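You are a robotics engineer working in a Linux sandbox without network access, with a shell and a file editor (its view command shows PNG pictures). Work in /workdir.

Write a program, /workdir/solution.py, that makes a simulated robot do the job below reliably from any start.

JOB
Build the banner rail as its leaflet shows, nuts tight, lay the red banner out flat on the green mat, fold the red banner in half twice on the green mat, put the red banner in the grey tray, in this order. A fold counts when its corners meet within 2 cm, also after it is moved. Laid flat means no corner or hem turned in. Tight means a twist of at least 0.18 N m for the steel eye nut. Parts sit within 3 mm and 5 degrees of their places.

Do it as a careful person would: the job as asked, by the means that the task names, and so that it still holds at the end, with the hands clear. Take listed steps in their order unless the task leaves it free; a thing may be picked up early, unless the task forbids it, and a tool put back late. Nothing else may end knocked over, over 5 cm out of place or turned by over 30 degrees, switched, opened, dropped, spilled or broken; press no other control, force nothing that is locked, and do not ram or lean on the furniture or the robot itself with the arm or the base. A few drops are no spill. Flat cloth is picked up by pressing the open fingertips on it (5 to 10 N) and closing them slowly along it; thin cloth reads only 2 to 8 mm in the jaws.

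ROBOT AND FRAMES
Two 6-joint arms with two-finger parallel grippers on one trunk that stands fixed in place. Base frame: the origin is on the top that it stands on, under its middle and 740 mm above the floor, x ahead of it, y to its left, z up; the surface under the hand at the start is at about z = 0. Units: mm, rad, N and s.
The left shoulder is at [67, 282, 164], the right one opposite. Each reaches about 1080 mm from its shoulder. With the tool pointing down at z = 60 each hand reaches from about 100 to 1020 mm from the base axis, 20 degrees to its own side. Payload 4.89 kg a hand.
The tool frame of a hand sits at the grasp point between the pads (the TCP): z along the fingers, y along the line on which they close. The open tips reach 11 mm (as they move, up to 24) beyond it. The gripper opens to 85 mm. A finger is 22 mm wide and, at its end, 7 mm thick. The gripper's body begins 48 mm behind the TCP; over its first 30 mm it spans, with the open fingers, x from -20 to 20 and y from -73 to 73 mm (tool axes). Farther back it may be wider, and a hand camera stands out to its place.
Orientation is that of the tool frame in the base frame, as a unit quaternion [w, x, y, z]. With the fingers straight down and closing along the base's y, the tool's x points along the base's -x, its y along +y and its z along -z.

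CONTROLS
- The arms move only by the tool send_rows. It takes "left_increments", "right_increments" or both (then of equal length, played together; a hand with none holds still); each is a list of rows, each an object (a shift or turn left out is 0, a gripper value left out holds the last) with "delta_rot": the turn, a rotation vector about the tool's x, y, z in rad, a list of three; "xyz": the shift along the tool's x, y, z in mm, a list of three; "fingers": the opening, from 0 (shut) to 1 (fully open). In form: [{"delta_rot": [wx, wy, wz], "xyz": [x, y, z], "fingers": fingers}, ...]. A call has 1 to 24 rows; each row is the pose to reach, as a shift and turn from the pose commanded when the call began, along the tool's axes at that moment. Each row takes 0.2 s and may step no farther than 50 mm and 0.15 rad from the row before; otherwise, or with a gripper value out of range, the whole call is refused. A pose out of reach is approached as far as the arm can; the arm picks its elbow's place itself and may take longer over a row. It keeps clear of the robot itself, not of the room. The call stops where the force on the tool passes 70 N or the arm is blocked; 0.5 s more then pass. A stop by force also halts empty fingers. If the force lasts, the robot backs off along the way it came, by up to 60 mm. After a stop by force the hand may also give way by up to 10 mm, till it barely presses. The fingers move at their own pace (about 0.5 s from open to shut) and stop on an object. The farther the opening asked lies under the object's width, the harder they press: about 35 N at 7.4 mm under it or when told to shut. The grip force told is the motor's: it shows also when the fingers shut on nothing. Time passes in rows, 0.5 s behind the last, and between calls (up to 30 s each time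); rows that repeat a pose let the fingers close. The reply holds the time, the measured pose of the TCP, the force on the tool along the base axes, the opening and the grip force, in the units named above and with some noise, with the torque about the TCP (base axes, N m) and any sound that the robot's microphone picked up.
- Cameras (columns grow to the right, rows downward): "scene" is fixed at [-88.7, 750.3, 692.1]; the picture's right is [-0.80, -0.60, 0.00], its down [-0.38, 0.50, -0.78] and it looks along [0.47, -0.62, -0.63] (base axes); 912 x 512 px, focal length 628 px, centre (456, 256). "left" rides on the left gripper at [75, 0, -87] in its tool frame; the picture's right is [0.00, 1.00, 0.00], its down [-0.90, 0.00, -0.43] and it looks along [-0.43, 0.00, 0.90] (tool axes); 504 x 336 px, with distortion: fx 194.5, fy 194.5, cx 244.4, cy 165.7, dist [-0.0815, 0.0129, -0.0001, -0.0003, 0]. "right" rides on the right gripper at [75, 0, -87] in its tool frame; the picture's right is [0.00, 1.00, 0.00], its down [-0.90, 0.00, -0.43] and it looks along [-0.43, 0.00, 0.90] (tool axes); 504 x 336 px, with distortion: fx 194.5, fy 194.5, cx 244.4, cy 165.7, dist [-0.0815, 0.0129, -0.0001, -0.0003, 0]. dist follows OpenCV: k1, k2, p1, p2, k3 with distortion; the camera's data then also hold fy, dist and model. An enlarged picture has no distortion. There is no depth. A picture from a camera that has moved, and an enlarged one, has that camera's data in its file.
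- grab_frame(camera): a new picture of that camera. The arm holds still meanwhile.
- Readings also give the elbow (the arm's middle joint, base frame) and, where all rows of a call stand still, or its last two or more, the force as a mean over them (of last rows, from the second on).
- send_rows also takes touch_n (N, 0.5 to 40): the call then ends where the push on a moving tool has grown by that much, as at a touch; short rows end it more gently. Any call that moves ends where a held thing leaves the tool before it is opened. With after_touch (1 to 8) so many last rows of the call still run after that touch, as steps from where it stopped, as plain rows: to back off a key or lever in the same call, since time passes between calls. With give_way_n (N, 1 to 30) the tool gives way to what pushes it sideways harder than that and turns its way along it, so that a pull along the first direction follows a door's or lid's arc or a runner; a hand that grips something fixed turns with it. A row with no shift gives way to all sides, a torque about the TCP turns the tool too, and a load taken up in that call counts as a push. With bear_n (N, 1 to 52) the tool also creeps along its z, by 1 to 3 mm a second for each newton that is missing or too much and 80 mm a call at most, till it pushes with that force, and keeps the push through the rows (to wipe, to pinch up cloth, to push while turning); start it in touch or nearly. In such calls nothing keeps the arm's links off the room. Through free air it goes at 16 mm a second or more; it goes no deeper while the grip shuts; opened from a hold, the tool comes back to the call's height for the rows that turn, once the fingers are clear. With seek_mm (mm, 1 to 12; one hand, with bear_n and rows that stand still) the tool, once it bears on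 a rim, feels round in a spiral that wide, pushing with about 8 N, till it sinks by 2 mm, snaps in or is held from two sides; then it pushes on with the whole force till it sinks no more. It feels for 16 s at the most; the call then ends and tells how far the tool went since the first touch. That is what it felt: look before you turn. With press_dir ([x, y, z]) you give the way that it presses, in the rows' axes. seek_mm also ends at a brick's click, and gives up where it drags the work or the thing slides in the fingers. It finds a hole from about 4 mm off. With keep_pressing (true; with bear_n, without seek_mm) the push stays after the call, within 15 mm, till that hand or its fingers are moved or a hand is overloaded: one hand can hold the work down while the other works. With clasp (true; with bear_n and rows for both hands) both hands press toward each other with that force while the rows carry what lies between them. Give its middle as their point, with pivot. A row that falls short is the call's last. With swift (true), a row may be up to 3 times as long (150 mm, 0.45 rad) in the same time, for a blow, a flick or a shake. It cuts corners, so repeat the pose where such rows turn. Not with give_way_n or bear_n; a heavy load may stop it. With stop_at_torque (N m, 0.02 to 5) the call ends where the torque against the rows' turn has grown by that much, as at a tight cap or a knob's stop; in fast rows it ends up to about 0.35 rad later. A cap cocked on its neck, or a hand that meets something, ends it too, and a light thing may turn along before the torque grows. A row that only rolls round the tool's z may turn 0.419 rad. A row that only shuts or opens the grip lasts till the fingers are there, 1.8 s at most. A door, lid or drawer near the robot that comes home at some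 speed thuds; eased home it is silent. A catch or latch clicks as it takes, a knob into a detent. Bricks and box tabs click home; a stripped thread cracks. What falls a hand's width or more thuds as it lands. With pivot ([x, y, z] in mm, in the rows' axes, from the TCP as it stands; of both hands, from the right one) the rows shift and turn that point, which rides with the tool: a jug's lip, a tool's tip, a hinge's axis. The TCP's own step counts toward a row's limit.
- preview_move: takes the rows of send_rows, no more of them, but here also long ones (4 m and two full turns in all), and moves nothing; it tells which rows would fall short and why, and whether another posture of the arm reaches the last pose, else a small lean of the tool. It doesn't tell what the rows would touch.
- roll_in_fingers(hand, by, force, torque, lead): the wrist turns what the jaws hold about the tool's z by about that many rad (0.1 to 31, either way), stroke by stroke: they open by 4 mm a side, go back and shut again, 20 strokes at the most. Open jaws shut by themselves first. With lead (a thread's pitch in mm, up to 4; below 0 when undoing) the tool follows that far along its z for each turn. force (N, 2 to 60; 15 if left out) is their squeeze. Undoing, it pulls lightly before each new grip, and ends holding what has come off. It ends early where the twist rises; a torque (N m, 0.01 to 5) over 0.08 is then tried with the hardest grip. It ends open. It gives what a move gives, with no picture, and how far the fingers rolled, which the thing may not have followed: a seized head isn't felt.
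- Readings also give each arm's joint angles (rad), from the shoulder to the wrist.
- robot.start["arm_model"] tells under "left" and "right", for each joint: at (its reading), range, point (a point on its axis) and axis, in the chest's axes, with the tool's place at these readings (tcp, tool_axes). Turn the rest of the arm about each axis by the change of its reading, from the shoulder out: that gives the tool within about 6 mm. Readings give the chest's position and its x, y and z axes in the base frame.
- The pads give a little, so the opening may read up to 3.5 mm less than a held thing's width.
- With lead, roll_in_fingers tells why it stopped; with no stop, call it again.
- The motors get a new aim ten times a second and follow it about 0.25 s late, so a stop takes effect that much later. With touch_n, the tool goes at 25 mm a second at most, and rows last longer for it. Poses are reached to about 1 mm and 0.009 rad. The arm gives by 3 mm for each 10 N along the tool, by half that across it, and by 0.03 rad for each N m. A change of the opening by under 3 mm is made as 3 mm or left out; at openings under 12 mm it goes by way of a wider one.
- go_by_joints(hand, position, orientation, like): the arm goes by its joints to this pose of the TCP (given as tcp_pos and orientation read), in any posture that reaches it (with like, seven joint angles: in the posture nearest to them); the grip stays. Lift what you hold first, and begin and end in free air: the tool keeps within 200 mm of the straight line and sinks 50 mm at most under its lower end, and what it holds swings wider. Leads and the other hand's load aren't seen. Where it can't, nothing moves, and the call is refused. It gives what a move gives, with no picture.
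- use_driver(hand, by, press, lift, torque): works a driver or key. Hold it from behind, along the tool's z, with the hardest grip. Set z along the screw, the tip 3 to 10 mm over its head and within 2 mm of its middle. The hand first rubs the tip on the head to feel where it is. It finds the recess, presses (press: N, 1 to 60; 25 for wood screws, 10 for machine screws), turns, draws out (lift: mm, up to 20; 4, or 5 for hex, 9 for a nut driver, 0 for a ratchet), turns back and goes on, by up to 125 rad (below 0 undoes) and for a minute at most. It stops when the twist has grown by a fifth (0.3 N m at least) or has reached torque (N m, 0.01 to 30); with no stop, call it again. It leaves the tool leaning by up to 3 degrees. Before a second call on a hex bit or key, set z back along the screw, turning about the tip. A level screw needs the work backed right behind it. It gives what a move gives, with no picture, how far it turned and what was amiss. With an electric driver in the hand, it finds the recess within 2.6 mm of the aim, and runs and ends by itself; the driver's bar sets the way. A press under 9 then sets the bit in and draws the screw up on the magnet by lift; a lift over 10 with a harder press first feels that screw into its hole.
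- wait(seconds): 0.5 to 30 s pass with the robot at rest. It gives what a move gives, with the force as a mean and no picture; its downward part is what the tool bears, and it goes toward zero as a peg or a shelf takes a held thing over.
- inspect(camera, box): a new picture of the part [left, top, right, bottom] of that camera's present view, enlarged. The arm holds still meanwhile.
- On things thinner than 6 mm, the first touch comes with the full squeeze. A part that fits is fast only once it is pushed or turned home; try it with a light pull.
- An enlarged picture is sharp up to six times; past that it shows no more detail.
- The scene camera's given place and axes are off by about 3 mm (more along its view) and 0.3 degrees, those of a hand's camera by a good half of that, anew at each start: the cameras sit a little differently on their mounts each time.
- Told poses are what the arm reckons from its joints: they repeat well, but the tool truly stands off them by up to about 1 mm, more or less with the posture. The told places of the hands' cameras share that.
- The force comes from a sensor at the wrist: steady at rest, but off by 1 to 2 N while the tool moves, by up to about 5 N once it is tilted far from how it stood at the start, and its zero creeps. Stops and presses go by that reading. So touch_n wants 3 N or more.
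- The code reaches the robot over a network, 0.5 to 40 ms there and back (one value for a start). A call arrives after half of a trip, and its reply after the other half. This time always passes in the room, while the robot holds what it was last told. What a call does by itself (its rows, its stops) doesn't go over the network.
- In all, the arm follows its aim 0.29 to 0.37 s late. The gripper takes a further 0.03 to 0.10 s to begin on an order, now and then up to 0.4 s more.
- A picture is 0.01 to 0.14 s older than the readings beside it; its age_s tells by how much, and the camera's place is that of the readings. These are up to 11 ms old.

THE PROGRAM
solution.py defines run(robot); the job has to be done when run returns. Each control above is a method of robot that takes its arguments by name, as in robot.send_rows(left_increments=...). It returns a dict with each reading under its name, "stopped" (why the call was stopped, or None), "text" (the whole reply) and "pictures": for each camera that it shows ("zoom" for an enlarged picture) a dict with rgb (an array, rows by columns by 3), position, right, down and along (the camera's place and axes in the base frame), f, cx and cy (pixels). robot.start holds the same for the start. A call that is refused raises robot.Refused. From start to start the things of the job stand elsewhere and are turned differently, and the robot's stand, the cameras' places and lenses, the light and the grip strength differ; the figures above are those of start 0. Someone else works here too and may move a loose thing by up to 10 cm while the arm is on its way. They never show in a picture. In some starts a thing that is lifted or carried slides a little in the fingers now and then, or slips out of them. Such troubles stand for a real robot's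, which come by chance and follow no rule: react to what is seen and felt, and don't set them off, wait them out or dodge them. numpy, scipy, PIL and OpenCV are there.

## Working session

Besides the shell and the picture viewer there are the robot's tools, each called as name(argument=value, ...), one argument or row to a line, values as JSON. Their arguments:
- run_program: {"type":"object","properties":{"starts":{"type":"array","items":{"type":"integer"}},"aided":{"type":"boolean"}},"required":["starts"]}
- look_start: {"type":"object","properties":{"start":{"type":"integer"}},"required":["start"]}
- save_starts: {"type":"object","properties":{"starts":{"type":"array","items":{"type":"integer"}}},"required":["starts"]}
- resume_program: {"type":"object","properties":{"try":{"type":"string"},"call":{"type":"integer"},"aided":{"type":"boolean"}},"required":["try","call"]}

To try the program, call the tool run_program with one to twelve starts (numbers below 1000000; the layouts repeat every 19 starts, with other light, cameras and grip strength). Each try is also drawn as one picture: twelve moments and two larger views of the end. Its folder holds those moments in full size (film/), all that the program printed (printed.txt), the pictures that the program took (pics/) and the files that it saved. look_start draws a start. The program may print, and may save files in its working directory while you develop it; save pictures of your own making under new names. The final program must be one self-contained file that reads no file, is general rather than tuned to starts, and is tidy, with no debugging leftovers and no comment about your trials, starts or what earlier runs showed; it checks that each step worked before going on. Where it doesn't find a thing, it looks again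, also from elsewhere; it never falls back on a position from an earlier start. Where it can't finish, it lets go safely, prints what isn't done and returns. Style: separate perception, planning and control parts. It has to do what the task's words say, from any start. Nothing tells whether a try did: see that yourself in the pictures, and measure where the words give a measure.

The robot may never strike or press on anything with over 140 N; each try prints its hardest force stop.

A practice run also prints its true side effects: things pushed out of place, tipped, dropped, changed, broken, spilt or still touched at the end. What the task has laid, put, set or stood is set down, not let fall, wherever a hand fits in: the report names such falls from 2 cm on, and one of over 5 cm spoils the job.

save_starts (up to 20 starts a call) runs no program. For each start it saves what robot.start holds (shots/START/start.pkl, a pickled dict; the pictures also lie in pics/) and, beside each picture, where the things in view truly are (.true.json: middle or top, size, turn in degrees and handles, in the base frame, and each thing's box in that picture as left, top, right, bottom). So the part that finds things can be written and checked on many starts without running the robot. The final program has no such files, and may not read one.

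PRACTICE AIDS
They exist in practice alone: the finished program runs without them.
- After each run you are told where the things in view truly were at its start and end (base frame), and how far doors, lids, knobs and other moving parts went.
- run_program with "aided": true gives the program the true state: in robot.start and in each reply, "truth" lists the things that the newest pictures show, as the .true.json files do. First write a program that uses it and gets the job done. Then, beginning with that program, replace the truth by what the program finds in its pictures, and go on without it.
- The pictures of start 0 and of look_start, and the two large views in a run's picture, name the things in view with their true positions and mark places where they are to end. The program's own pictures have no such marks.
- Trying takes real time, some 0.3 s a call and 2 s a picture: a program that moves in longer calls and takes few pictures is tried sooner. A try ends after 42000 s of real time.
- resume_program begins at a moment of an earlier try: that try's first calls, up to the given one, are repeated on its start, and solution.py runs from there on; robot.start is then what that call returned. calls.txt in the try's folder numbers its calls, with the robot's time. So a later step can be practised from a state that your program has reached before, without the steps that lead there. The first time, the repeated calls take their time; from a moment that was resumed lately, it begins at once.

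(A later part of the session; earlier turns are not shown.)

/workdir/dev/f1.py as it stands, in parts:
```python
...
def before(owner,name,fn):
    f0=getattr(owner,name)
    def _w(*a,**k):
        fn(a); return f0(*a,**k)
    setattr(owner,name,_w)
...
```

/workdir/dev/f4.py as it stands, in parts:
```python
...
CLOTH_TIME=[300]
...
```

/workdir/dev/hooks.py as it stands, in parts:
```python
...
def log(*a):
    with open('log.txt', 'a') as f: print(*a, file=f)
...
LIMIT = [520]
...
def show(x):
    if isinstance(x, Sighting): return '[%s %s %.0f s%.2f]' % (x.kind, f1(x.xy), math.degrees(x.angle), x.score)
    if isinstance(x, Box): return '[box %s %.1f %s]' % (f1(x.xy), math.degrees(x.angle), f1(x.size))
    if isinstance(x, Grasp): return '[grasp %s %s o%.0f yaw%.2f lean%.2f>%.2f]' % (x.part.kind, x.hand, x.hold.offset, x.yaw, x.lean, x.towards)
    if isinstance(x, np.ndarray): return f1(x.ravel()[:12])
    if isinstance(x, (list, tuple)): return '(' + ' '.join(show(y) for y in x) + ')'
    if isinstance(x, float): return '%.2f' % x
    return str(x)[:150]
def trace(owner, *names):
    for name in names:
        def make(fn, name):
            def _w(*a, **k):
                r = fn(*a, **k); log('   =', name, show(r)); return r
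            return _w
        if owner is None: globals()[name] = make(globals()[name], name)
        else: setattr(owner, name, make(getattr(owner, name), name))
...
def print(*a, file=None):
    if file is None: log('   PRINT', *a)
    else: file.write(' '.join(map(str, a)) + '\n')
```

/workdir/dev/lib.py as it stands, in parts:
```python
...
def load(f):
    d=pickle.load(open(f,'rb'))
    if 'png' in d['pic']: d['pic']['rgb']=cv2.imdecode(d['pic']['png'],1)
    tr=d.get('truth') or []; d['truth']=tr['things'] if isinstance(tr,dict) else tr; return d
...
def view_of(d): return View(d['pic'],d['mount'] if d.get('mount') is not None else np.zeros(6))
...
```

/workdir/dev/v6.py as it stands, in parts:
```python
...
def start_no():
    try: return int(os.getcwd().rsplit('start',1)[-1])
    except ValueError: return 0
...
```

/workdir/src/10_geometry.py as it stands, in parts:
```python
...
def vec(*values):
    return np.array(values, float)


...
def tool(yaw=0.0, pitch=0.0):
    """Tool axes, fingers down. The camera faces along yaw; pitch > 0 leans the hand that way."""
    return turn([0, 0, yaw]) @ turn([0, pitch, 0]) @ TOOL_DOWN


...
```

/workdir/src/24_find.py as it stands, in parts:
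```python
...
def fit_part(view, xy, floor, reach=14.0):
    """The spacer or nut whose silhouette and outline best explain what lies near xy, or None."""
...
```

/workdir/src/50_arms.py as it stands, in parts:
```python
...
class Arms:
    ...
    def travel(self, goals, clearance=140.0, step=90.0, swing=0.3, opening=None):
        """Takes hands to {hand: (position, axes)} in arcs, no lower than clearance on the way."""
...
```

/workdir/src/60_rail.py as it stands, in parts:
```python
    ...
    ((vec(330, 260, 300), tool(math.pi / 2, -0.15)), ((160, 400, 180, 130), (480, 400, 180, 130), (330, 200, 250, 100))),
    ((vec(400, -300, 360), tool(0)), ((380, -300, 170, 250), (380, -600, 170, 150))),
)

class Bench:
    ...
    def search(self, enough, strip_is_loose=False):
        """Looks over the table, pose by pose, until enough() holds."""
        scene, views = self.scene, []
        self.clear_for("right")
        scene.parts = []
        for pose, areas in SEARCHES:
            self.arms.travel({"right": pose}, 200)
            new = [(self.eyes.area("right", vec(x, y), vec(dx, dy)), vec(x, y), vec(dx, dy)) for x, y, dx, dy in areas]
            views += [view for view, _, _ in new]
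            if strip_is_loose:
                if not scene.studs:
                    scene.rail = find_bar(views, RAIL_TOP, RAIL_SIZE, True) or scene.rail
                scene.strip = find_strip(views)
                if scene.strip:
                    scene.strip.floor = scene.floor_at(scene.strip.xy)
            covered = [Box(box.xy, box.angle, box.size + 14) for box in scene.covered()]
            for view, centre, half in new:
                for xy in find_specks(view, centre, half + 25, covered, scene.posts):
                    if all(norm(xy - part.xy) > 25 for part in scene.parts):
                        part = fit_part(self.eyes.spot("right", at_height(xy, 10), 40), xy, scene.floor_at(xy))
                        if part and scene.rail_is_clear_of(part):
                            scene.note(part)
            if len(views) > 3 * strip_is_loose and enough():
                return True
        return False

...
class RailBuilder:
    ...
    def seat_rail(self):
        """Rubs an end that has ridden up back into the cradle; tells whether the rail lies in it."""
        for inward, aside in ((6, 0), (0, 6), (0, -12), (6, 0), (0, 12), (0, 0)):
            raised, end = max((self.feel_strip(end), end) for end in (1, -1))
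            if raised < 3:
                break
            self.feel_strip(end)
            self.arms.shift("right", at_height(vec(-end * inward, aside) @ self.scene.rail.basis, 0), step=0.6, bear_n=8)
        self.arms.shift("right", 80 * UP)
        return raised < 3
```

View /workdir/view/a.png

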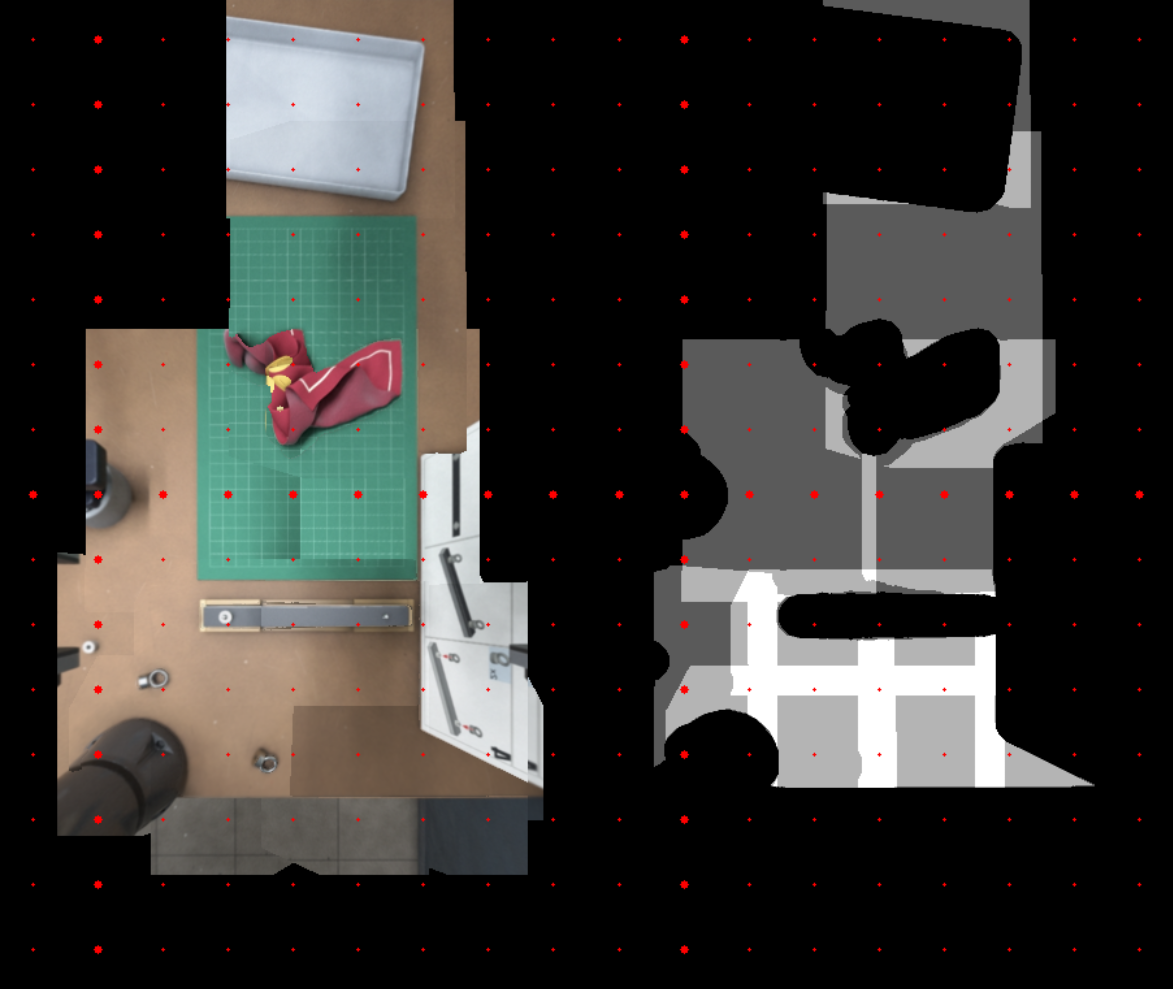

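```bash
cd /workdir && python - <<'EOF'
p='src/60_rail.py'; s=open(p).read()
s=s.replace('''    ((vec(400, -300, 360), tool(0)), ((380, -300, 170, 250), (380, -600, 170, 150))),
''','''    ((vec(230, 230, 340), tool(math.pi, -0.45)), ((10, 340, 100, 160), (10, 130, 100, 130))),
    ((vec(330, 150, 340), tool(math.pi / 2)), ((190, 240, 140, 130), (450, 240, 140, 130), (400, 410, 240, 100))),
    ((vec(330, 60, 360), tool(-math.pi / 2)), ((330, 20, 230, 120), (330, -190, 230, 130))),
    ((vec(400, -300, 360), tool(0)), ((380, -300, 170, 250), (380, -600, 170, 150))),
''')
s=s.replace('self.arms.travel({"right": pose}, 200)\n            new','self.arms.travel({"right": pose}, 200, opening=85)\n            new')
s=s.replace('((6, 0), (0, 6), (0, -12), (6, 0), (0, 12), (0, 0))','((12, 0), (0, 8), (0, -12), (12, 0), (0, 12), (12, 0), (0, 0))').replace('step=0.6, bear_n=8)','step=0.8, bear_n=6)')
open(p,'w').write(s)
EOF
cat > dev/n3.py <<'EOF'
# a whole search for the coverage map, then the rail
CLOTH_TIME[0]=0; LIMIT[0]=900
trace(RailBuilder,'feel_strip','seat_rail')
trace(Arms,'move_and_weigh')
def _full(a,r):
    if start_no()%3==0:
        b=a[0].bench; log('   = FULL'); b.search(lambda:False); log('   = parts',show(b.scene.parts)); b.search(lambda:len(b.scene.parts)>3)
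before(RailBuilder,'fit_spacer',lambda a:a[1]==0 and not TRUTH.get('full') and (TRUTH.__setitem__('full',1),_full(a,None)))
EOF
dev/build.sh f2 v4 v6 f4 n3; cat > dev/fx.py <<'EOF'
exec(open('/workdir/dev/lib.py').read())
from multiprocessing import Pool
D=pickle.load(open('/tmp/fp.pkl','rb'))
def one(e):
    r=fit_part(view_of(load(e[0])),e[1],e[2]); return e[0][5:-4],e[3] and e[3][0],np.round(e[1]),r and (r.kind,round(r.score,2))
E=[e for e in D if not any(s>0.25 and s+.5*cv>.37 and wh for k,s,cv,wh,p,an in e[4])]
if __name__=='__main__':
    with Pool(2) as p: R=p.map(one,E,4)
    print(len(R)); [print(r) for r in R if r[1] or r[3]]
EOF
(OMP_NUM_THREADS=1 OPENBLAS_NUM_THREADS=1 python dev/fx.py > /tmp/fx.out 2>&1 &)
```

```text
(no output)
```

run_program(
  starts=[388,393,396,397,398,399,400,401,402,403,404,405],
  aided=true,
)

```text
start 388: the program ran to its end; ended at 370 s after 245 calls; force stops 0; side effects: none; picture: runs/090_start388/film.png
truly, at the start (base frame, mm): black clamp strip middle [250.0, 261.0, 5.0], turned 8.0 degrees; white nylon spacer middle [67.0, 291.0, 5.0], turned 27.0 degrees; white nylon spacer middle [261.0, 424.0, 5.0], turned 77.0 degrees; steel eye nut middle [275.0, 364.0, 8.0], turned -162.0 degrees; steel eye nut middle [355.0, 340.0, 8.0], turned 119.0 degrees; red banner middle [389.0, -202.0, 25.0], its own corners [[265.0, -253.0, 4.0], [371.0, -257.0, 4.0], [490.0, -324.0, 4.0], [447.0, -146.0, 5.0]], 25% lying open; green mat top [322.0, -150.0, 3.0], turned -90.0 degrees; banner rail leaflet middle [594.0, 150.0, 133.0], turned -90.0 degrees
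truly, at the end (base frame, mm): black clamp strip middle [321.0, 186.0, 28.0], turned 0.0 degrees; white nylon spacer middle [207.0, 186.0, 38.0], turned -76.0 degrees; white nylon spacer middle [436.0, 185.0, 38.0], turned 19.0 degrees; steel eye nut middle [436.0, 185.0, 63.0], turned -1.0 degrees; steel eye nut middle [206.0, 186.0, 63.0], turned 3.0 degrees; red banner middle [389.0, -202.0, 25.0], its own corners [[265.0, -253.0, 4.0], [371.0, -257.0, 4.0], [490.0, -324.0, 4.0], [447.0, -146.0, 5.0]], 25% lying open; green mat top [322.0, -150.0, 3.0], turned -90.0 degrees; grey tray top [380.0, -557.0, 4.0], turned -87.0 degrees; banner rail middle [321.0, 185.0, 29.0], turned 0.0 degrees; banner rail leaflet middle [594.0, 150.0, 133.0], turned -90.0 degrees

start 393: the program ran to its end; ended at 438 s after 305 calls; force stops 0; side effects: none; picture: runs/090_start393/film.png
truly, at the start (base frame, mm): black clamp strip middle [297.0, 254.0, 5.0], turned 179.0 degrees; white nylon spacer middle [365.0, 319.0, 5.0], turned 155.0 degrees; white nylon spacer middle [40.0, 226.0, 5.0], turned -77.0 degrees; steel eye nut middle [259.0, 411.0, 8.0], turned 128.0 degrees; red banner middle [314.0, -169.0, 24.0], its own corners [[216.0, -249.0, 4.0], [309.0, -219.0, 4.0], [466.0, -239.0, 4.0], [333.0, -106.0, 39.0]], 24% lying open; green mat top [322.0, -150.0, 3.0], turned -90.0 degrees; grey tray top [319.0, -582.0, 4.0], turned -82.0 degrees; banner rail leaflet middle [594.0, 150.0, 133.0], turned -90.0 degrees; banner rail middle [322.0, 185.0, 29.0], turned 0.0 degrees
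truly, at the end (base frame, mm): black clamp strip middle [320.0, 185.0, 28.0], turned 180.0 degrees; white nylon spacer middle [206.0, 186.0, 38.0], turned 79.0 degrees; steel eye nut middle [436.0, 186.0, 63.0], turned 2.0 degrees; steel eye nut middle [206.0, 186.0, 63.0], turned -1.0 degrees; red banner middle [314.0, -169.0, 24.0], its own corners [[216.0, -249.0, 4.0], [309.0, -219.0, 4.0], [466.0, -239.0, 4.0], [333.0, -106.0, 39.0]], 24% lying open; green mat top [322.0, -150.0, 3.0], turned -90.0 degrees; grey tray top [319.0, -582.0, 4.0], turned -82.0 degrees; banner rail middle [321.0, 186.0, 29.0], turned 0.0 degrees; banner rail leaflet middle [594.0, 150.0, 133.0], turned -90.0 degrees

start 396: the program ran to its end; ended at 438 s after 286 calls; force stops 0; side effects: none; picture: runs/090_start396/film.png
truly, at the start (base frame, mm): black clamp strip middle [372.0, 307.0, 5.0], turned 0.0 degrees; white nylon spacer middle [173.0, 244.0, 5.0], turned -60.0 degrees; white nylon spacer middle [538.0, 456.0, 5.0], turned -4.0 degrees; steel eye nut middle [388.0, 450.0, 8.0], turned 37.0 degrees; steel eye nut middle [263.0, 356.0, 8.0], turned 108.0 degrees; red banner middle [349.0, -110.0, 24.0], its own corners [[230.0, -148.0, 4.0], [325.0, -173.0, 4.0], [469.0, -217.0, 4.0], [399.0, -54.0, 20.0]], 23% lying open; green mat top [372.0, -100.0, 3.0], turned -90.0 degrees; grey tray top [461.0, -540.0, 4.0], turned -93.0 degrees; banner rail leaflet middle [644.0, 200.0, 133.0], turned -90.0 degrees; banner rail middle [372.0, 235.0, 29.0], turned 0.0 degrees
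truly, at the end (base frame, mm): black clamp strip middle [373.0, 236.0, 28.0], turned 0.0 degrees; white nylon spacer middle [487.0, 235.0, 38.0], turned -50.0 degrees; steel eye nut middle [487.0, 234.0, 63.0], turned 2.0 degrees; steel eye nut middle [257.0, 236.0, 63.0], turned 4.0 degrees; red banner middle [349.0, -110.0, 24.0], its own corners [[230.0, -148.0, 4.0], [325.0, -173.0, 4.0], [469.0, -217.0, 4.0], [399.0, -54.0, 20.0]], 23% lying open; green mat top [372.0, -100.0, 3.0], turned -90.0 degrees; grey tray top [461.0, -540.0, 4.0], turned -93.0 degrees; banner rail middle [372.0, 235.0, 29.0], turned 0.0 degrees; banner rail leaflet middle [644.0, 200.0, 133.0], turned -90.0 degrees

start 397: the program ran to its end; ended at 424 s after 288 calls; force stops 0; side effects: none; picture: runs/090_start397/film.png
truly, at the start (base frame, mm): black clamp strip middle [303.0, 340.0, 5.0], turned 4.0 degrees; white nylon spacer middle [214.0, 421.0, 5.0], turned 60.0 degrees; white nylon spacer middle [422.0, 392.0, 5.0], turned 169.0 degrees; steel eye nut middle [490.0, 322.0, 8.0], turned 15.0 degrees; steel eye nut middle [407.0, 451.0, 8.0], turned 106.0 degrees; red banner middle [354.0, -109.0, 25.0], its own corners [[235.0, -165.0, 4.0], [343.0, -169.0, 5.0], [484.0, -204.0, 4.0], [401.0, -43.0, 16.0]], 25% lying open; green mat top [372.0, -100.0, 3.0], turned -90.0 degrees; grey tray top [475.0, -522.0, 4.0], turned -70.0 degrees; banner rail leaflet middle [644.0, 200.0, 133.0], turned -90.0 degrees
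truly, at the end (base frame, mm): black clamp strip middle [372.0, 235.0, 28.0], turned 0.0 degrees; white nylon spacer middle [487.0, 235.0, 38.0], turned -106.0 degrees; white nylon spacer middle [257.0, 235.0, 38.0], turned 105.0 degrees; steel eye nut middle [257.0, 236.0, 63.0], turned 0.0 degrees; steel eye nut middle [487.0, 236.0, 63.0], turned -77.0 degrees; red banner middle [354.0, -109.0, 25.0], its own corners [[235.0, -165.0, 4.0], [343.0, -169.0, 5.0], [484.0, -204.0, 4.0], [401.0, -43.0, 16.0]], 25% lying open; green mat top [372.0, -100.0, 3.0], turned -90.0 degrees; grey tray top [475.0, -522.0, 4.0], turned -70.0 degrees; banner rail middle [372.0, 236.0, 29.0], turned 0.0 degrees; banner rail leaflet middle [644.0, 200.0, 133.0], turned -90.0 degrees

start 398: the program ran to its end; ended at 378 s after 226 calls; force stops 0; side effects: none; picture: runs/090_start398/film.png
truly, at the start (base frame, mm): black clamp strip middle [372.0, 307.0, 5.0], turned 0.0 degrees; white nylon spacer middle [177.0, 214.0, 5.0], turned -117.0 degrees; white nylon spacer middle [449.0, 355.0, 5.0], turned -151.0 degrees; steel eye nut middle [250.0, 361.0, 8.0], turned -32.0 degrees; steel eye nut middle [279.0, 450.0, 8.0], turned 72.0 degrees; red banner middle [447.0, -120.0, 23.0], its own corners [[352.0, -218.0, 4.0], [455.0, -202.0, 4.0], [529.0, -165.0, 4.0], [427.0, 10.0, 4.0]], 28% lying open; green mat top [372.0, -100.0, 3.0], turned -90.0 degrees; grey tray top [329.0, -503.0, 4.0], turned -95.0 degrees; banner rail leaflet middle [644.0, 200.0, 133.0], turned -90.0 degrees
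truly, at the end (base frame, mm): black clamp strip middle [371.0, 236.0, 28.0], turned 0.0 degrees; white nylon spacer middle [256.0, 235.0, 38.0], turned -178.0 degrees; white nylon spacer middle [486.0, 236.0, 38.0], turned 155.0 degrees; steel eye nut middle [256.0, 236.0, 63.0], turned 3.0 degrees; steel eye nut middle [486.0, 235.0, 63.0], turned -2.0 degrees; red banner middle [447.0, -120.0, 23.0], its own corners [[352.0, -218.0, 4.0], [455.0, -202.0, 4.0], [529.0, -165.0, 4.0], [427.0, 10.0, 4.0]], 28% lying open; green mat top [372.0, -100.0, 3.0], turned -90.0 degrees; grey tray top [329.0, -503.0, 4.0], turned -95.0 degrees; banner rail middle [371.0, 236.0, 29.0], turned 0.0 degrees; banner rail leaflet middle [644.0, 200.0, 133.0], turned -90.0 degrees

start 399: the program ran to its end; ended at 421 s after 278 calls; force stops 0; side effects: none; picture: runs/090_start399/film.png
truly, at the start (base frame, mm): black clamp strip middle [348.0, 297.0, 5.0], turned 1.0 degrees; white nylon spacer middle [368.0, 423.0, 5.0], turned 15.0 degrees; steel eye nut middle [274.0, 437.0, 8.0], turned 161.0 degrees; steel eye nut middle [389.0, 364.0, 8.0], turned 29.0 degrees; red banner middle [347.0, -36.0, 23.0], its own corners [[218.0, -102.0, 4.0], [331.0, -54.0, 4.0], [498.0, -105.0, 4.0], [369.0, 24.0, 39.0]], 24% lying open; green mat top [372.0, -100.0, 3.0], turned -90.0 degrees; grey tray top [327.0, -535.0, 4.0], turned -103.0 degrees; banner rail leaflet middle [644.0, 200.0, 133.0], turned -90.0 degrees; banner rail middle [372.0, 235.0, 29.0], turned 0.0 degrees
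truly, at the end (base frame, mm): black clamp strip middle [370.0, 235.0, 28.0], turned 0.0 degrees; white nylon spacer middle [256.0, 236.0, 38.0], turned -34.0 degrees; white nylon spacer middle [486.0, 235.0, 38.0], turned -56.0 degrees; steel eye nut middle [486.0, 235.0, 63.0], turned 1.0 degrees; steel eye nut middle [256.0, 236.0, 63.0], turned 2.0 degrees; red banner middle [347.0, -36.0, 23.0], its own corners [[218.0, -102.0, 4.0], [331.0, -54.0, 4.0], [498.0, -105.0, 4.0], [369.0, 24.0, 39.0]], 24% lying open; green mat top [372.0, -100.0, 3.0], turned -90.0 degrees; grey tray top [327.0, -535.0, 4.0], turned -103.0 degrees; banner rail middle [371.0, 235.0, 29.0], turned 0.0 degrees; banner rail leaflet middle [644.0, 200.0, 133.0], turned -90.0 degrees

start 400: the program ran to its end; ended at 486 s after 310 calls; force stops 0; side effects: none; picture: runs/090_start400/film.png
truly, at the start (base frame, mm): black clamp strip middle [274.0, 326.0, 5.0], turned 2.0 degrees; white nylon spacer middle [481.0, 351.0, 5.0], turned 51.0 degrees; white nylon spacer middle [385.0, 391.0, 5.0], turned -67.0 degrees; steel eye nut middle [201.0, 441.0, 8.0], turned -91.0 degrees; steel eye nut middle [267.0, 393.0, 8.0], turned -107.0 degrees; red banner middle [366.0, -69.0, 24.0], its own corners [[283.0, -182.0, 4.0], [388.0, -138.0, 4.0], [530.0, -93.0, 4.0], [363.0, -4.0, 37.0]], 23% lying open; green mat top [372.0, -100.0, 3.0], turned -90.0 degrees; grey tray top [387.0, -535.0, 4.0], turned -96.0 degrees; banner rail leaflet middle [648.0, 215.0, 133.0], turned -91.0 degrees; banner rail middle [372.0, 235.0, 29.0], turned 0.0 degrees
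truly, at the end (base frame, mm): black clamp strip middle [371.0, 235.0, 28.0], turned 0.0 degrees; white nylon spacer middle [256.0, 235.0, 38.0], turned 0.0 degrees; white nylon spacer middle [487.0, 235.0, 38.0], turned -126.0 degrees; steel eye nut middle [486.0, 234.0, 63.0], turned -18.0 degrees; steel eye nut middle [256.0, 236.0, 63.0], turned 0.0 degrees; red banner middle [366.0, -69.0, 24.0], its own corners [[283.0, -182.0, 4.0], [388.0, -138.0, 4.0], [530.0, -93.0, 4.0], [363.0, -4.0, 37.0]], 23% lying open; green mat top [372.0, -100.0, 3.0], turned -90.0 degrees; grey tray top [387.0, -535.0, 4.0], turned -96.0 degrees; banner rail middle [371.0, 235.0, 29.0], turned 0.0 degrees; banner rail leaflet middle [648.0, 215.0, 133.0], turned -91.0 degrees

start 401: the program ran to its end; ended at 424 s after 279 calls; force stops 0; side effects: none; picture: runs/090_start401/film.png
truly, at the start (base frame, mm): black clamp strip middle [368.0, 299.0, 5.0], turned -2.0 degrees; white nylon spacer middle [593.0, 460.0, 5.0], turned 127.0 degrees; white nylon spacer middle [242.0, 399.0, 5.0], turned -10.0 degrees; steel eye nut middle [485.0, 400.0, 8.0], turned 90.0 degrees; steel eye nut middle [328.0, 450.0, 8.0], turned 117.0 degrees; red banner middle [361.0, -112.0, 27.0], its own corners [[287.0, -202.0, 4.0], [369.0, -169.0, 4.0], [480.0, -174.0, 7.0], [373.0, -75.0, 52.0]], 21% lying open; green mat top [372.0, -100.0, 3.0], turned -90.0 degrees; grey tray top [452.0, -519.0, 4.0], turned -91.0 degrees; banner rail leaflet middle [644.0, 200.0, 133.0], turned -90.0 degrees
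truly, at the end (base frame, mm): black clamp strip middle [372.0, 236.0, 28.0], turned 0.0 degrees; white nylon spacer middle [257.0, 236.0, 38.0], turned -37.0 degrees; white nylon spacer middle [488.0, 235.0, 38.0], turned -148.0 degrees; steel eye nut middle [257.0, 236.0, 63.0], turned 3.0 degrees; steel eye nut middle [487.0, 235.0, 63.0], turned 1.0 degrees; red banner middle [361.0, -112.0, 27.0], its own corners [[287.0, -202.0, 4.0], [369.0, -169.0, 4.0], [480.0, -174.0, 7.0], [373.0, -75.0, 52.0]], 21% lying open; grey tray top [452.0, -519.0, 4.0], turned -91.0 degrees; banner rail middle [372.0, 235.0, 29.0], turned 0.0 degrees; banner rail leaflet middle [644.0, 200.0, 133.0], turned -90.0 degrees

start 402: the program ran to its end; ended at 375 s after 244 calls; force stops 0; side effects: none; picture: runs/090_start402/film.png
truly, at the start (base frame, mm): black clamp strip middle [281.0, 273.0, 5.0], turned -8.0 degrees; white nylon spacer middle [319.0, 386.0, 5.0], turned -124.0 degrees; white nylon spacer middle [304.0, 342.0, 5.0], turned -88.0 degrees; steel eye nut middle [383.0, 407.0, 8.0], turned 104.0 degrees; steel eye nut middle [250.0, 381.0, 8.0], turned 20.0 degrees; red banner middle [312.0, -154.0, 25.0], its own corners [[256.0, -279.0, 4.0], [343.0, -218.0, 4.0], [473.0, -159.0, 4.0], [303.0, -81.0, 16.0]], 25% lying open; green mat top [322.0, -150.0, 3.0], turned -90.0 degrees; grey tray top [424.0, -589.0, 4.0], turned -95.0 degrees; banner rail leaflet middle [599.0, 197.0, 133.0], turned -90.0 degrees; banner rail middle [322.0, 185.0, 29.0], turned 0.0 degrees
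truly, at the end (base frame, mm): black clamp strip middle [321.0, 186.0, 28.0], turned 0.0 degrees; white nylon spacer middle [437.0, 186.0, 38.0], turned -173.0 degrees; white nylon spacer middle [207.0, 186.0, 38.0], turned -161.0 degrees; steel eye nut middle [436.0, 186.0, 63.0], turned 2.0 degrees; steel eye nut middle [206.0, 186.0, 63.0], turned -14.0 degrees; red banner middle [312.0, -154.0, 25.0], its own corners [[256.0, -279.0, 4.0], [343.0, -218.0, 4.0], [473.0, -159.0, 4.0], [303.0, -81.0, 16.0]], 25% lying open; green mat top [322.0, -150.0, 3.0], turned -90.0 degrees; grey tray top [424.0, -589.0, 4.0], turned -95.0 degrees; banner rail middle [321.0, 186.0, 29.0], turned 0.0 degrees; banner rail leaflet middle [599.0, 197.0, 133.0], turned -90.0 degrees

start 403: the program ran to its end; ended at 425 s after 285 calls; force stops 0; side effects: none; picture: runs/090_start403/film.png
truly, at the start (base frame, mm): black clamp strip middle [284.0, 264.0, 5.0], turned 1.0 degrees; white nylon spacer middle [187.0, 314.0, 5.0], turned 52.0 degrees; white nylon spacer middle [377.0, 425.0, 5.0], turned -130.0 degrees; steel eye nut middle [262.0, 392.0, 8.0], turned 166.0 degrees; steel eye nut middle [450.0, 377.0, 8.0], turned 155.0 degrees; red banner middle [323.0, -114.0, 22.0], its own corners [[215.0, -198.0, 4.0], [311.0, -188.0, 4.0], [486.0, -181.0, 4.0], [342.0, -17.0, 4.0]], 33% lying open; green mat top [322.0, -150.0, 3.0], turned -90.0 degrees; grey tray top [346.0, -604.0, 4.0], turned -77.0 degrees; banner rail leaflet middle [600.0, 178.0, 133.0], turned -91.0 degrees; banner rail middle [322.0, 185.0, 29.0], turned 0.0 degrees
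truly, at the end (base frame, mm): black clamp strip middle [321.0, 186.0, 28.0], turned 0.0 degrees; white nylon spacer middle [206.0, 185.0, 38.0], turned -89.0 degrees; white nylon spacer middle [436.0, 185.0, 38.0], turned 179.0 degrees; steel eye nut middle [436.0, 186.0, 63.0], turned -2.0 degrees; steel eye nut middle [206.0, 186.0, 63.0], turned -1.0 degrees; red banner middle [323.0, -114.0, 22.0], its own corners [[215.0, -198.0, 4.0], [311.0, -188.0, 4.0], [486.0, -181.0, 4.0], [342.0, -17.0, 4.0]], 33% lying open; green mat top [322.0, -150.0, 3.0], turned -90.0 degrees; grey tray top [346.0, -604.0, 4.0], turned -77.0 degrees; banner rail middle [321.0, 186.0, 29.0], turned 0.0 degrees; banner rail leaflet middle [600.0, 178.0, 133.0], turned -91.0 degrees

start 404: the program ran to its end; ended at 362 s after 220 calls; force stops 0; side effects: none; picture: runs/090_start404/film.png
truly, at the start (base frame, mm): black clamp strip middle [384.0, 306.0, 5.0], turned 0.0 degrees; white nylon spacer middle [284.0, 445.0, 5.0], turned 137.0 degrees; white nylon spacer middle [442.0, 401.0, 5.0], turned 87.0 degrees; steel eye nut middle [171.0, 362.0, 8.0], turned -104.0 degrees; steel eye nut middle [281.0, 382.0, 8.0], turned -63.0 degrees; red banner middle [353.0, -125.0, 26.0], its own corners [[233.0, -179.0, 4.0], [344.0, -186.0, 4.0], [462.0, -229.0, 18.0], [304.0, -120.0, 53.0]], 21% lying open; green mat top [372.0, -100.0, 3.0], turned -90.0 degrees; grey tray top [332.0, -533.0, 4.0], turned -93.0 degrees; banner rail leaflet middle [648.0, 210.0, 133.0], turned -90.0 degrees
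truly, at the end (base frame, mm): black clamp strip middle [374.0, 236.0, 28.0], turned 0.0 degrees; white nylon spacer middle [488.0, 235.0, 38.0], turned 72.0 degrees; white nylon spacer middle [258.0, 235.0, 38.0], turned 30.0 degrees; steel eye nut middle [488.0, 236.0, 63.0], turned 1.0 degrees; steel eye nut middle [258.0, 236.0, 63.0], turned 0.0 degrees; red banner middle [353.0, -125.0, 26.0], its own corners [[233.0, -179.0, 4.0], [344.0, -186.0, 4.0], [462.0, -229.0, 18.0], [304.0, -120.0, 53.0]], 21% lying open; grey tray top [332.0, -533.0, 4.0], turned -93.0 degrees; banner rail middle [373.0, 236.0, 29.0], turned 0.0 degrees; banner rail leaflet middle [648.0, 210.0, 133.0], turned -90.0 degrees

start 405: the program ran to its end; ended at 488 s after 310 calls; force stops 0; side effects: none; picture: runs/090_start405/film.png
truly, at the start (base frame, mm): black clamp strip middle [307.0, 479.0, 5.0], turned 5.0 degrees; white nylon spacer middle [198.0, 357.0, 5.0], turned -131.0 degrees; white nylon spacer middle [392.0, 359.0, 5.0], turned -49.0 degrees; steel eye nut middle [495.0, 335.0, 8.0], turned 146.0 degrees; steel eye nut middle [453.0, 406.0, 8.0], turned 52.0 degrees; red banner middle [347.0, -101.0, 27.0], its own corners [[226.0, -152.0, 4.0], [336.0, -159.0, 4.0], [480.0, -197.0, 12.0], [363.0, -36.0, 52.0]], 23% lying open; grey tray top [317.0, -473.0, 4.0], turned -102.0 degrees
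truly, at the end (base frame, mm): black clamp strip middle [373.0, 286.0, 28.0], turned 0.0 degrees; white nylon spacer middle [487.0, 284.0, 38.0], turned 87.0 degrees; white nylon spacer middle [257.0, 286.0, 38.0], turned -98.0 degrees; steel eye nut middle [257.0, 286.0, 63.0], turned 1.0 degrees; steel eye nut middle [487.0, 285.0, 63.0], turned 3.0 degrees; red banner middle [347.0, -101.0, 27.0], its own corners [[226.0, -152.0, 4.0], [336.0, -159.0, 4.0], [480.0, -197.0, 12.0], [363.0, -36.0, 52.0]], 23% lying open; green mat top [372.0, -50.0, 3.0], turned -90.0 degrees; grey tray top [317.0, -473.0, 4.0], turned -102.0 degrees; banner rail middle [372.0, 285.0, 29.0], turned 0.0 degrees; banner rail leaflet middle [644.0, 250.0, 133.0], turned -90.0 degrees
```

```bash
cd /workdir && cat /tmp/fx.out; for f in runs/090_*/log.txt; do echo "$(echo $f | cut -d/ -f2) lowers: $(grep -c 'lower<tap_on' $f) feel: $(grep '= feel_strip' $f | awk '{printf "%s ",$3}') $(grep 'PRINT' $f | sed 's/.*again: //' | cut -c1-50 | tr '\n' ';')"; done; grep -h "= parts" runs/090_*/log.txt | cut -c1-220; echo; grep -n "tap_on\|screw_down\|tighten" runs/090_start397/log.txt | tail -42 | cut -c1-150; grep -A48 "= FULL" runs/090_start393/log.txt | grep "pic\|search<" | awk '{printf "%s %s | ",$2,$3}'
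```

```text
372
('063_start318/062_search', 'standing nut', array([397., 388.]), None)
('063_start318/078_search', 'standing nut', array([398., 388.]), None)
('089_start388/040_search', 'standing nut', array([312., -41.]), ('standing nut', np.float64(0.44)))
('089_start388/041_check_from_hover', 'lying nut', array([276., 363.]), ('lying nut', np.float64(0.48)))
('089_start388/046_search', 'standing nut', array([311., -42.]), ('standing nut', np.float64(0.42)))
('089_start388/047_check_from_hover', 'lying nut', array([276., 363.]), ('lying nut', np.float64(0.49)))
('089_start388/052_search', 'standing nut', array([311., -41.]), ('standing nut', np.float64(0.33)))
('089_start388/053_check_from_hover', 'lying nut', array([276., 363.]), ('lying nut', np.float64(0.48)))
('089_start388/058_search', 'standing nut', array([311., -43.]), ('standing nut', np.float64(0.33)))
('089_start388/065_search', 'standing nut', array([312., -44.]), ('standing nut', np.float64(0.32)))
('089_start388/071_search', 'standing nut', array([312., -41.]), None)
('089_start388/078_search', 'standing nut', array([314., -33.]), ('standing nut', np.float64(0.54)))
090_start388 lowers: 13 feel: -0.40 -0.60  
090_start393 lowers: 12 feel: -0.70 -0.80  the flat spacer is no longer where it was seen;
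090_start396 lowers: 4 feel: -0.30 -0.60  
090_start397 lowers: 4 feel: -0.40 -0.30  a move was cut short: stopped in row 5 (right hand;the fingers missed the standing nut;the standing nut is no longer where it was seen;
090_start398 lowers: 6 feel: -0.40 -0.60  
090_start399 lowers: 6 feel: -0.80 -0.70  the fingers missed the standing nut;the standing nut is no longer where it was seen;
090_start400 lowers: 6 feel: 0.00 -0.30  a move was cut short: stopped in row 5 (right hand;a move was cut short: stopped in row 5 (right hand;
090_start401 lowers: 11 feel: -0.10 -0.20  the flat spacer slipped;
090_start402 lowers: 4 feel: -0.30 -0.30  
090_start403 lowers: 15 feel: -1.20 -1.10  the strip did not go on;
090_start404 lowers: 5 feel: -0.70 -0.70  
090_start405 lowers: 12 feel: -0.70 -0.70  
   = parts ([flat spacer (364.8,320.3) 0 s0.67] [lying nut (257.1,410.2) 38 s0.50] [lying nut (87.1,284.2) 350 s0.45] [flat spacer (40.0,227.2) 0 s0.57])
   = parts ([lying nut (261.0,354.9) 19 s0.40] [lying nut (387.7,452.2) 309 s0.36] [flat spacer (540.3,455.6) 0 s0.70] [flat spacer (173.4,244.3) 0 s0.63])
   = parts ([lying nut (386.2,366.6) 300 s0.35] [flat spacer (366.9,423.3) 0 s0.68] [lying nut (271.5,434.2) 71 s0.45] [flat spacer (119.2,293.2) 0 s0.61])
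   = parts ([flat spacer (304.7,341.0) 0 s0.67] [lying nut (251.9,383.5) 285 s0.37] [flat spacer (318.9,385.4) 0 s0.66] [lying nut (380.5,405.4) 15 s0.44])
   = parts ([lying nut (492.7,332.3) 57 s0.42] [flat spacer (391.2,358.7) 0 s0.67] [lying nut (449.3,408.0) 323 s0.43] [flat spacer (198.9,356.5) 0 s0.65])

226:181 233.2 screw_down<fit_nut bear_n=4 stop_at_torque=0.13 r(256.7,236.4,85.9) F(-2.9,0.1,5.0) T0.03 j2.85 w6.1 
227:182 236.7 regrip<screw_down  r(256.9,236.0,86.4) F(-0.6,0.4,0.0) T-0.02 j-0.30 w6.1 
228:183 239.2 screw_down<fit_nut bear_n=4 stop_at_torque=0.13 r(256.9,236.6,85.9) F(-0.2,-0.8,4.9) T0.02 j2.85 w6.1 
229:184 242.7 regrip<screw_down  r(257.2,236.7,85.7) F(-0.3,0.3,-0.3) T-0.02 j-0.30 w6.1 
230:185 245.2 screw_down<fit_nut bear_n=4 stop_at_torque=0.13 r(257.0,236.1,85.1) F(-1.4,-0.7,2.6) T0.03 j2.84 w6.1 
231:186 248.9 regrip<screw_down  r(257.4,236.9,84.9) F(-0.9,0.0,0.3) T0.02 j-0.30 w6.1 
232:187 250.5 screw_down<fit_nut bear_n=4 stop_at_torque=0.13 r(257.9,236.4,84.7) F(-0.9,0.2,0.6) T-0.29 j1.09 w6.1 STOP the torque grew by the amount
233:188 251.6 tighten<screw_down  r(257.9,236.2,84.9) F(0.0,-0.2,-0.2) T0.34 j1.09 w6.1 
234:189 252.7 let_go<screw_down  r(257.9,236.2,84.9) F(-0.2,0.3,-0.2) T0.00 j1.11 w40.1 
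235:190 253.8 let_go<screw_down  r(257.8,235.7,134.8) F(-0.1,0.5,-0.2) T-0.02 j1.11 w40.1 
310:251 332.3 poise<tap_on  r(487.0,236.7,102.4) F(-0.2,1.1,-0.3) T0.01 j-2.42 w6.1 
311:252 333.2 tap_on<fit_nut  r(488.3,231.5,103.0) F(-0.6,0.2,-0.2) T0.00 j-2.42 w6.1 
312:253 334.6 lower<tap_on touch_n=3 r(488.1,231.3,92.7) F(-0.2,0.8,1.7) T0.01 j-2.42 w6.1 STOP the force on the tool changed by as much as w
314:254 335.7 tap_on<fit_nut  r(487.7,235.9,95.2) F(-0.3,0.4,-0.2) T0.00 j-2.42 w6.1 
315:255 336.9 lower<tap_on touch_n=3 r(487.7,235.8,91.2) F(-0.2,0.6,0.5) T0.00 j-2.42 w6.1 STOP the force on the tool changed by as much as w
317:256 337.9 screw_down<fit_nut bear_n=6 r(487.7,235.8,91.2) F(-0.8,0.1,3.5) T0.00 j-2.42 w6.1 
318:257 341.9 screw_down<fit_nut bear_n=6 r(487.2,235.8,89.6) F(-1.6,-0.6,4.5) T0.03 j2.85 w6.1 
319:258 345.6 regrip<screw_down  r(486.1,236.7,89.2) F(0.5,-0.5,0.0) T0.02 j-0.29 w6.1 
320:259 348.1 screw_down<fit_nut bear_n=4 stop_at_torque=0.13 r(486.3,236.9,88.8) F(-0.5,-0.9,4.3) T0.04 j2.85 w6.1 
321:260 352.2 regrip<screw_down  r(486.5,237.2,90.2) F(0.2,-0.2,0.3) T0.02 j-0.29 w6.1 
322:261 354.8 screw_down<fit_nut bear_n=4 stop_at_torque=0.13 r(486.1,236.7,89.8) F(-2.8,-3.6,4.7) T0.02 j2.85 w6.1 
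323:262 358.1 regrip<screw_down  r(486.9,237.4,89.0) F(0.3,0.4,0.3) T-0.01 j-0.29 w6.1 
324:263 360.6 screw_down<fit_nut bear_n=4 stop_at_torque=0.13 r(486.0,236.8,88.8) F(-3.5,-2.0,2.6) T0.03 j2.85 w6.1 
325:264 363.9 regrip<screw_down  r(486.2,237.1,88.4) F(0.0,0.5,0.3) T0.00 j-0.30 w6.1 
326:265 366.4 screw_down<fit_nut bear_n=4 stop_at_torque=0.13 r(486.0,236.4,87.9) F(-1.2,-0.3,2.7) T0.02 j2.85 w6.1 
327:266 369.8 regrip<screw_down  r(486.7,236.9,88.5) F(-0.5,0.3,0.1) T-0.01 j-0.29 w6.1 
328:267 372.4 screw_down<fit_nut bear_n=4 stop_at_torque=0.13 r(486.6,236.6,88.1) F(-3.1,-2.6,4.7) T0.03 j2.85 w6.1 
329:268 375.8 regrip<screw_down  r(486.6,236.5,87.5) F(-0.3,0.7,0.0) T-0.01 j-0.30 w6.1 
330:269 378.3 screw_down<fit_nut bear_n=4 stop_at_torque=0.13 r(486.5,236.3,87.0) F(-0.8,-0.3,2.3) T0.03 j2.85 w6.1 
331:270 381.8 regrip<screw_down  r(486.3,236.5,86.9) F(-0.1,0.4,0.1) T0.00 j-0.29 w6.1 
332:271 384.3 screw_down<fit_nut bear_n=4 stop_at_torque=0.13 r(486.4,236.6,86.4) F(-0.6,0.4,4.1) T0.03 j2.85 w6.1 
333:272 387.8 regrip<screw_down  r(486.8,237.0,87.0) F(-1.3,-1.0,1.4) T0.02 j-0.29 w6.1 
334:273 390.3 screw_down<fit_nut bear_n=4 stop_at_torque=0.13 r(486.4,236.3,86.5) F(-1.2,-1.0,4.1) T0.02 j2.85 w6.1 
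335:274 393.8 regrip<screw_down  r(486.3,236.4,86.0) F(0.3,-0.2,0.0) T0.01 j-0.29 w6.1 
336:275 396.3 screw_down<fit_nut bear_n=4 stop_at_torque=0.13 r(486.4,236.8,85.7) F(-0.2,0.4,2.7) T0.04 j2.85 w6.1 
337:276 399.8 regrip<screw_down  r(486.8,237.2,85.2) F(0.8,0.8,0.3) T0.01 j-0.30 w6.1 
338:277 402.9 screw_down<fit_nut bear_n=4 stop_at_torque=0.13 r(486.1,236.8,84.8) F(-3.2,-2.1,3.0) T0.03 j2.85 w6.1 
339:278 406.3 regrip<screw_down  r(486.4,236.6,84.9) F(-0.3,0.5,0.8) T0.00 j-0.29 w6.1 
340:279 408.6 screw_down<fit_nut bear_n=4 stop_at_torque=0.13 r(486.5,236.4,84.5) F(-0.2,0.3,1.0) T-0.21 j2.19 w6.1 STOP the torque grew by the amount
341:280 409.7 tighten<screw_down  r(486.5,236.4,84.5) F(-0.2,0.3,0.0) T0.30 j2.18 w6.1 
342:281 411.0 let_go<screw_down  r(486.5,236.4,84.5) F(-0.5,0.7,-0.1) T-0.01 j2.19 w40.1 
343:282 412.1 let_go<screw_down  r(486.4,236.5,134.4) F(-0.4,0.8,0.1) T-0.02 j2.19 w40.1 
57.1 search<_full | pic 027_search | pic 028_search | pic 029_search | pic 030_search | pic 031_search | 61.7 search<_full | pic 032_search | pic 033_search | pic 034_search | pic 035_search | pic 036_search | pic 037_search | 67.8 search<_full | pic 038_search | pic 039_search | pic 040_search | 70.1 search<_full | pic 041_search | pic 042_search | 72.2 search<_full | pic 043_search | pic 044_search | pic 045_search | 75.5 search<_full | pic 046_search | pic 047_search | pic 048_search | 79.3 search<_full | pic 049_search | pic 050_search | 82.4 search<_full | pic 051_search | pic 052_search | pic 053_search | pic 054_search | pic 055_search | 88.2 search<_full | pic 056_search | 
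```

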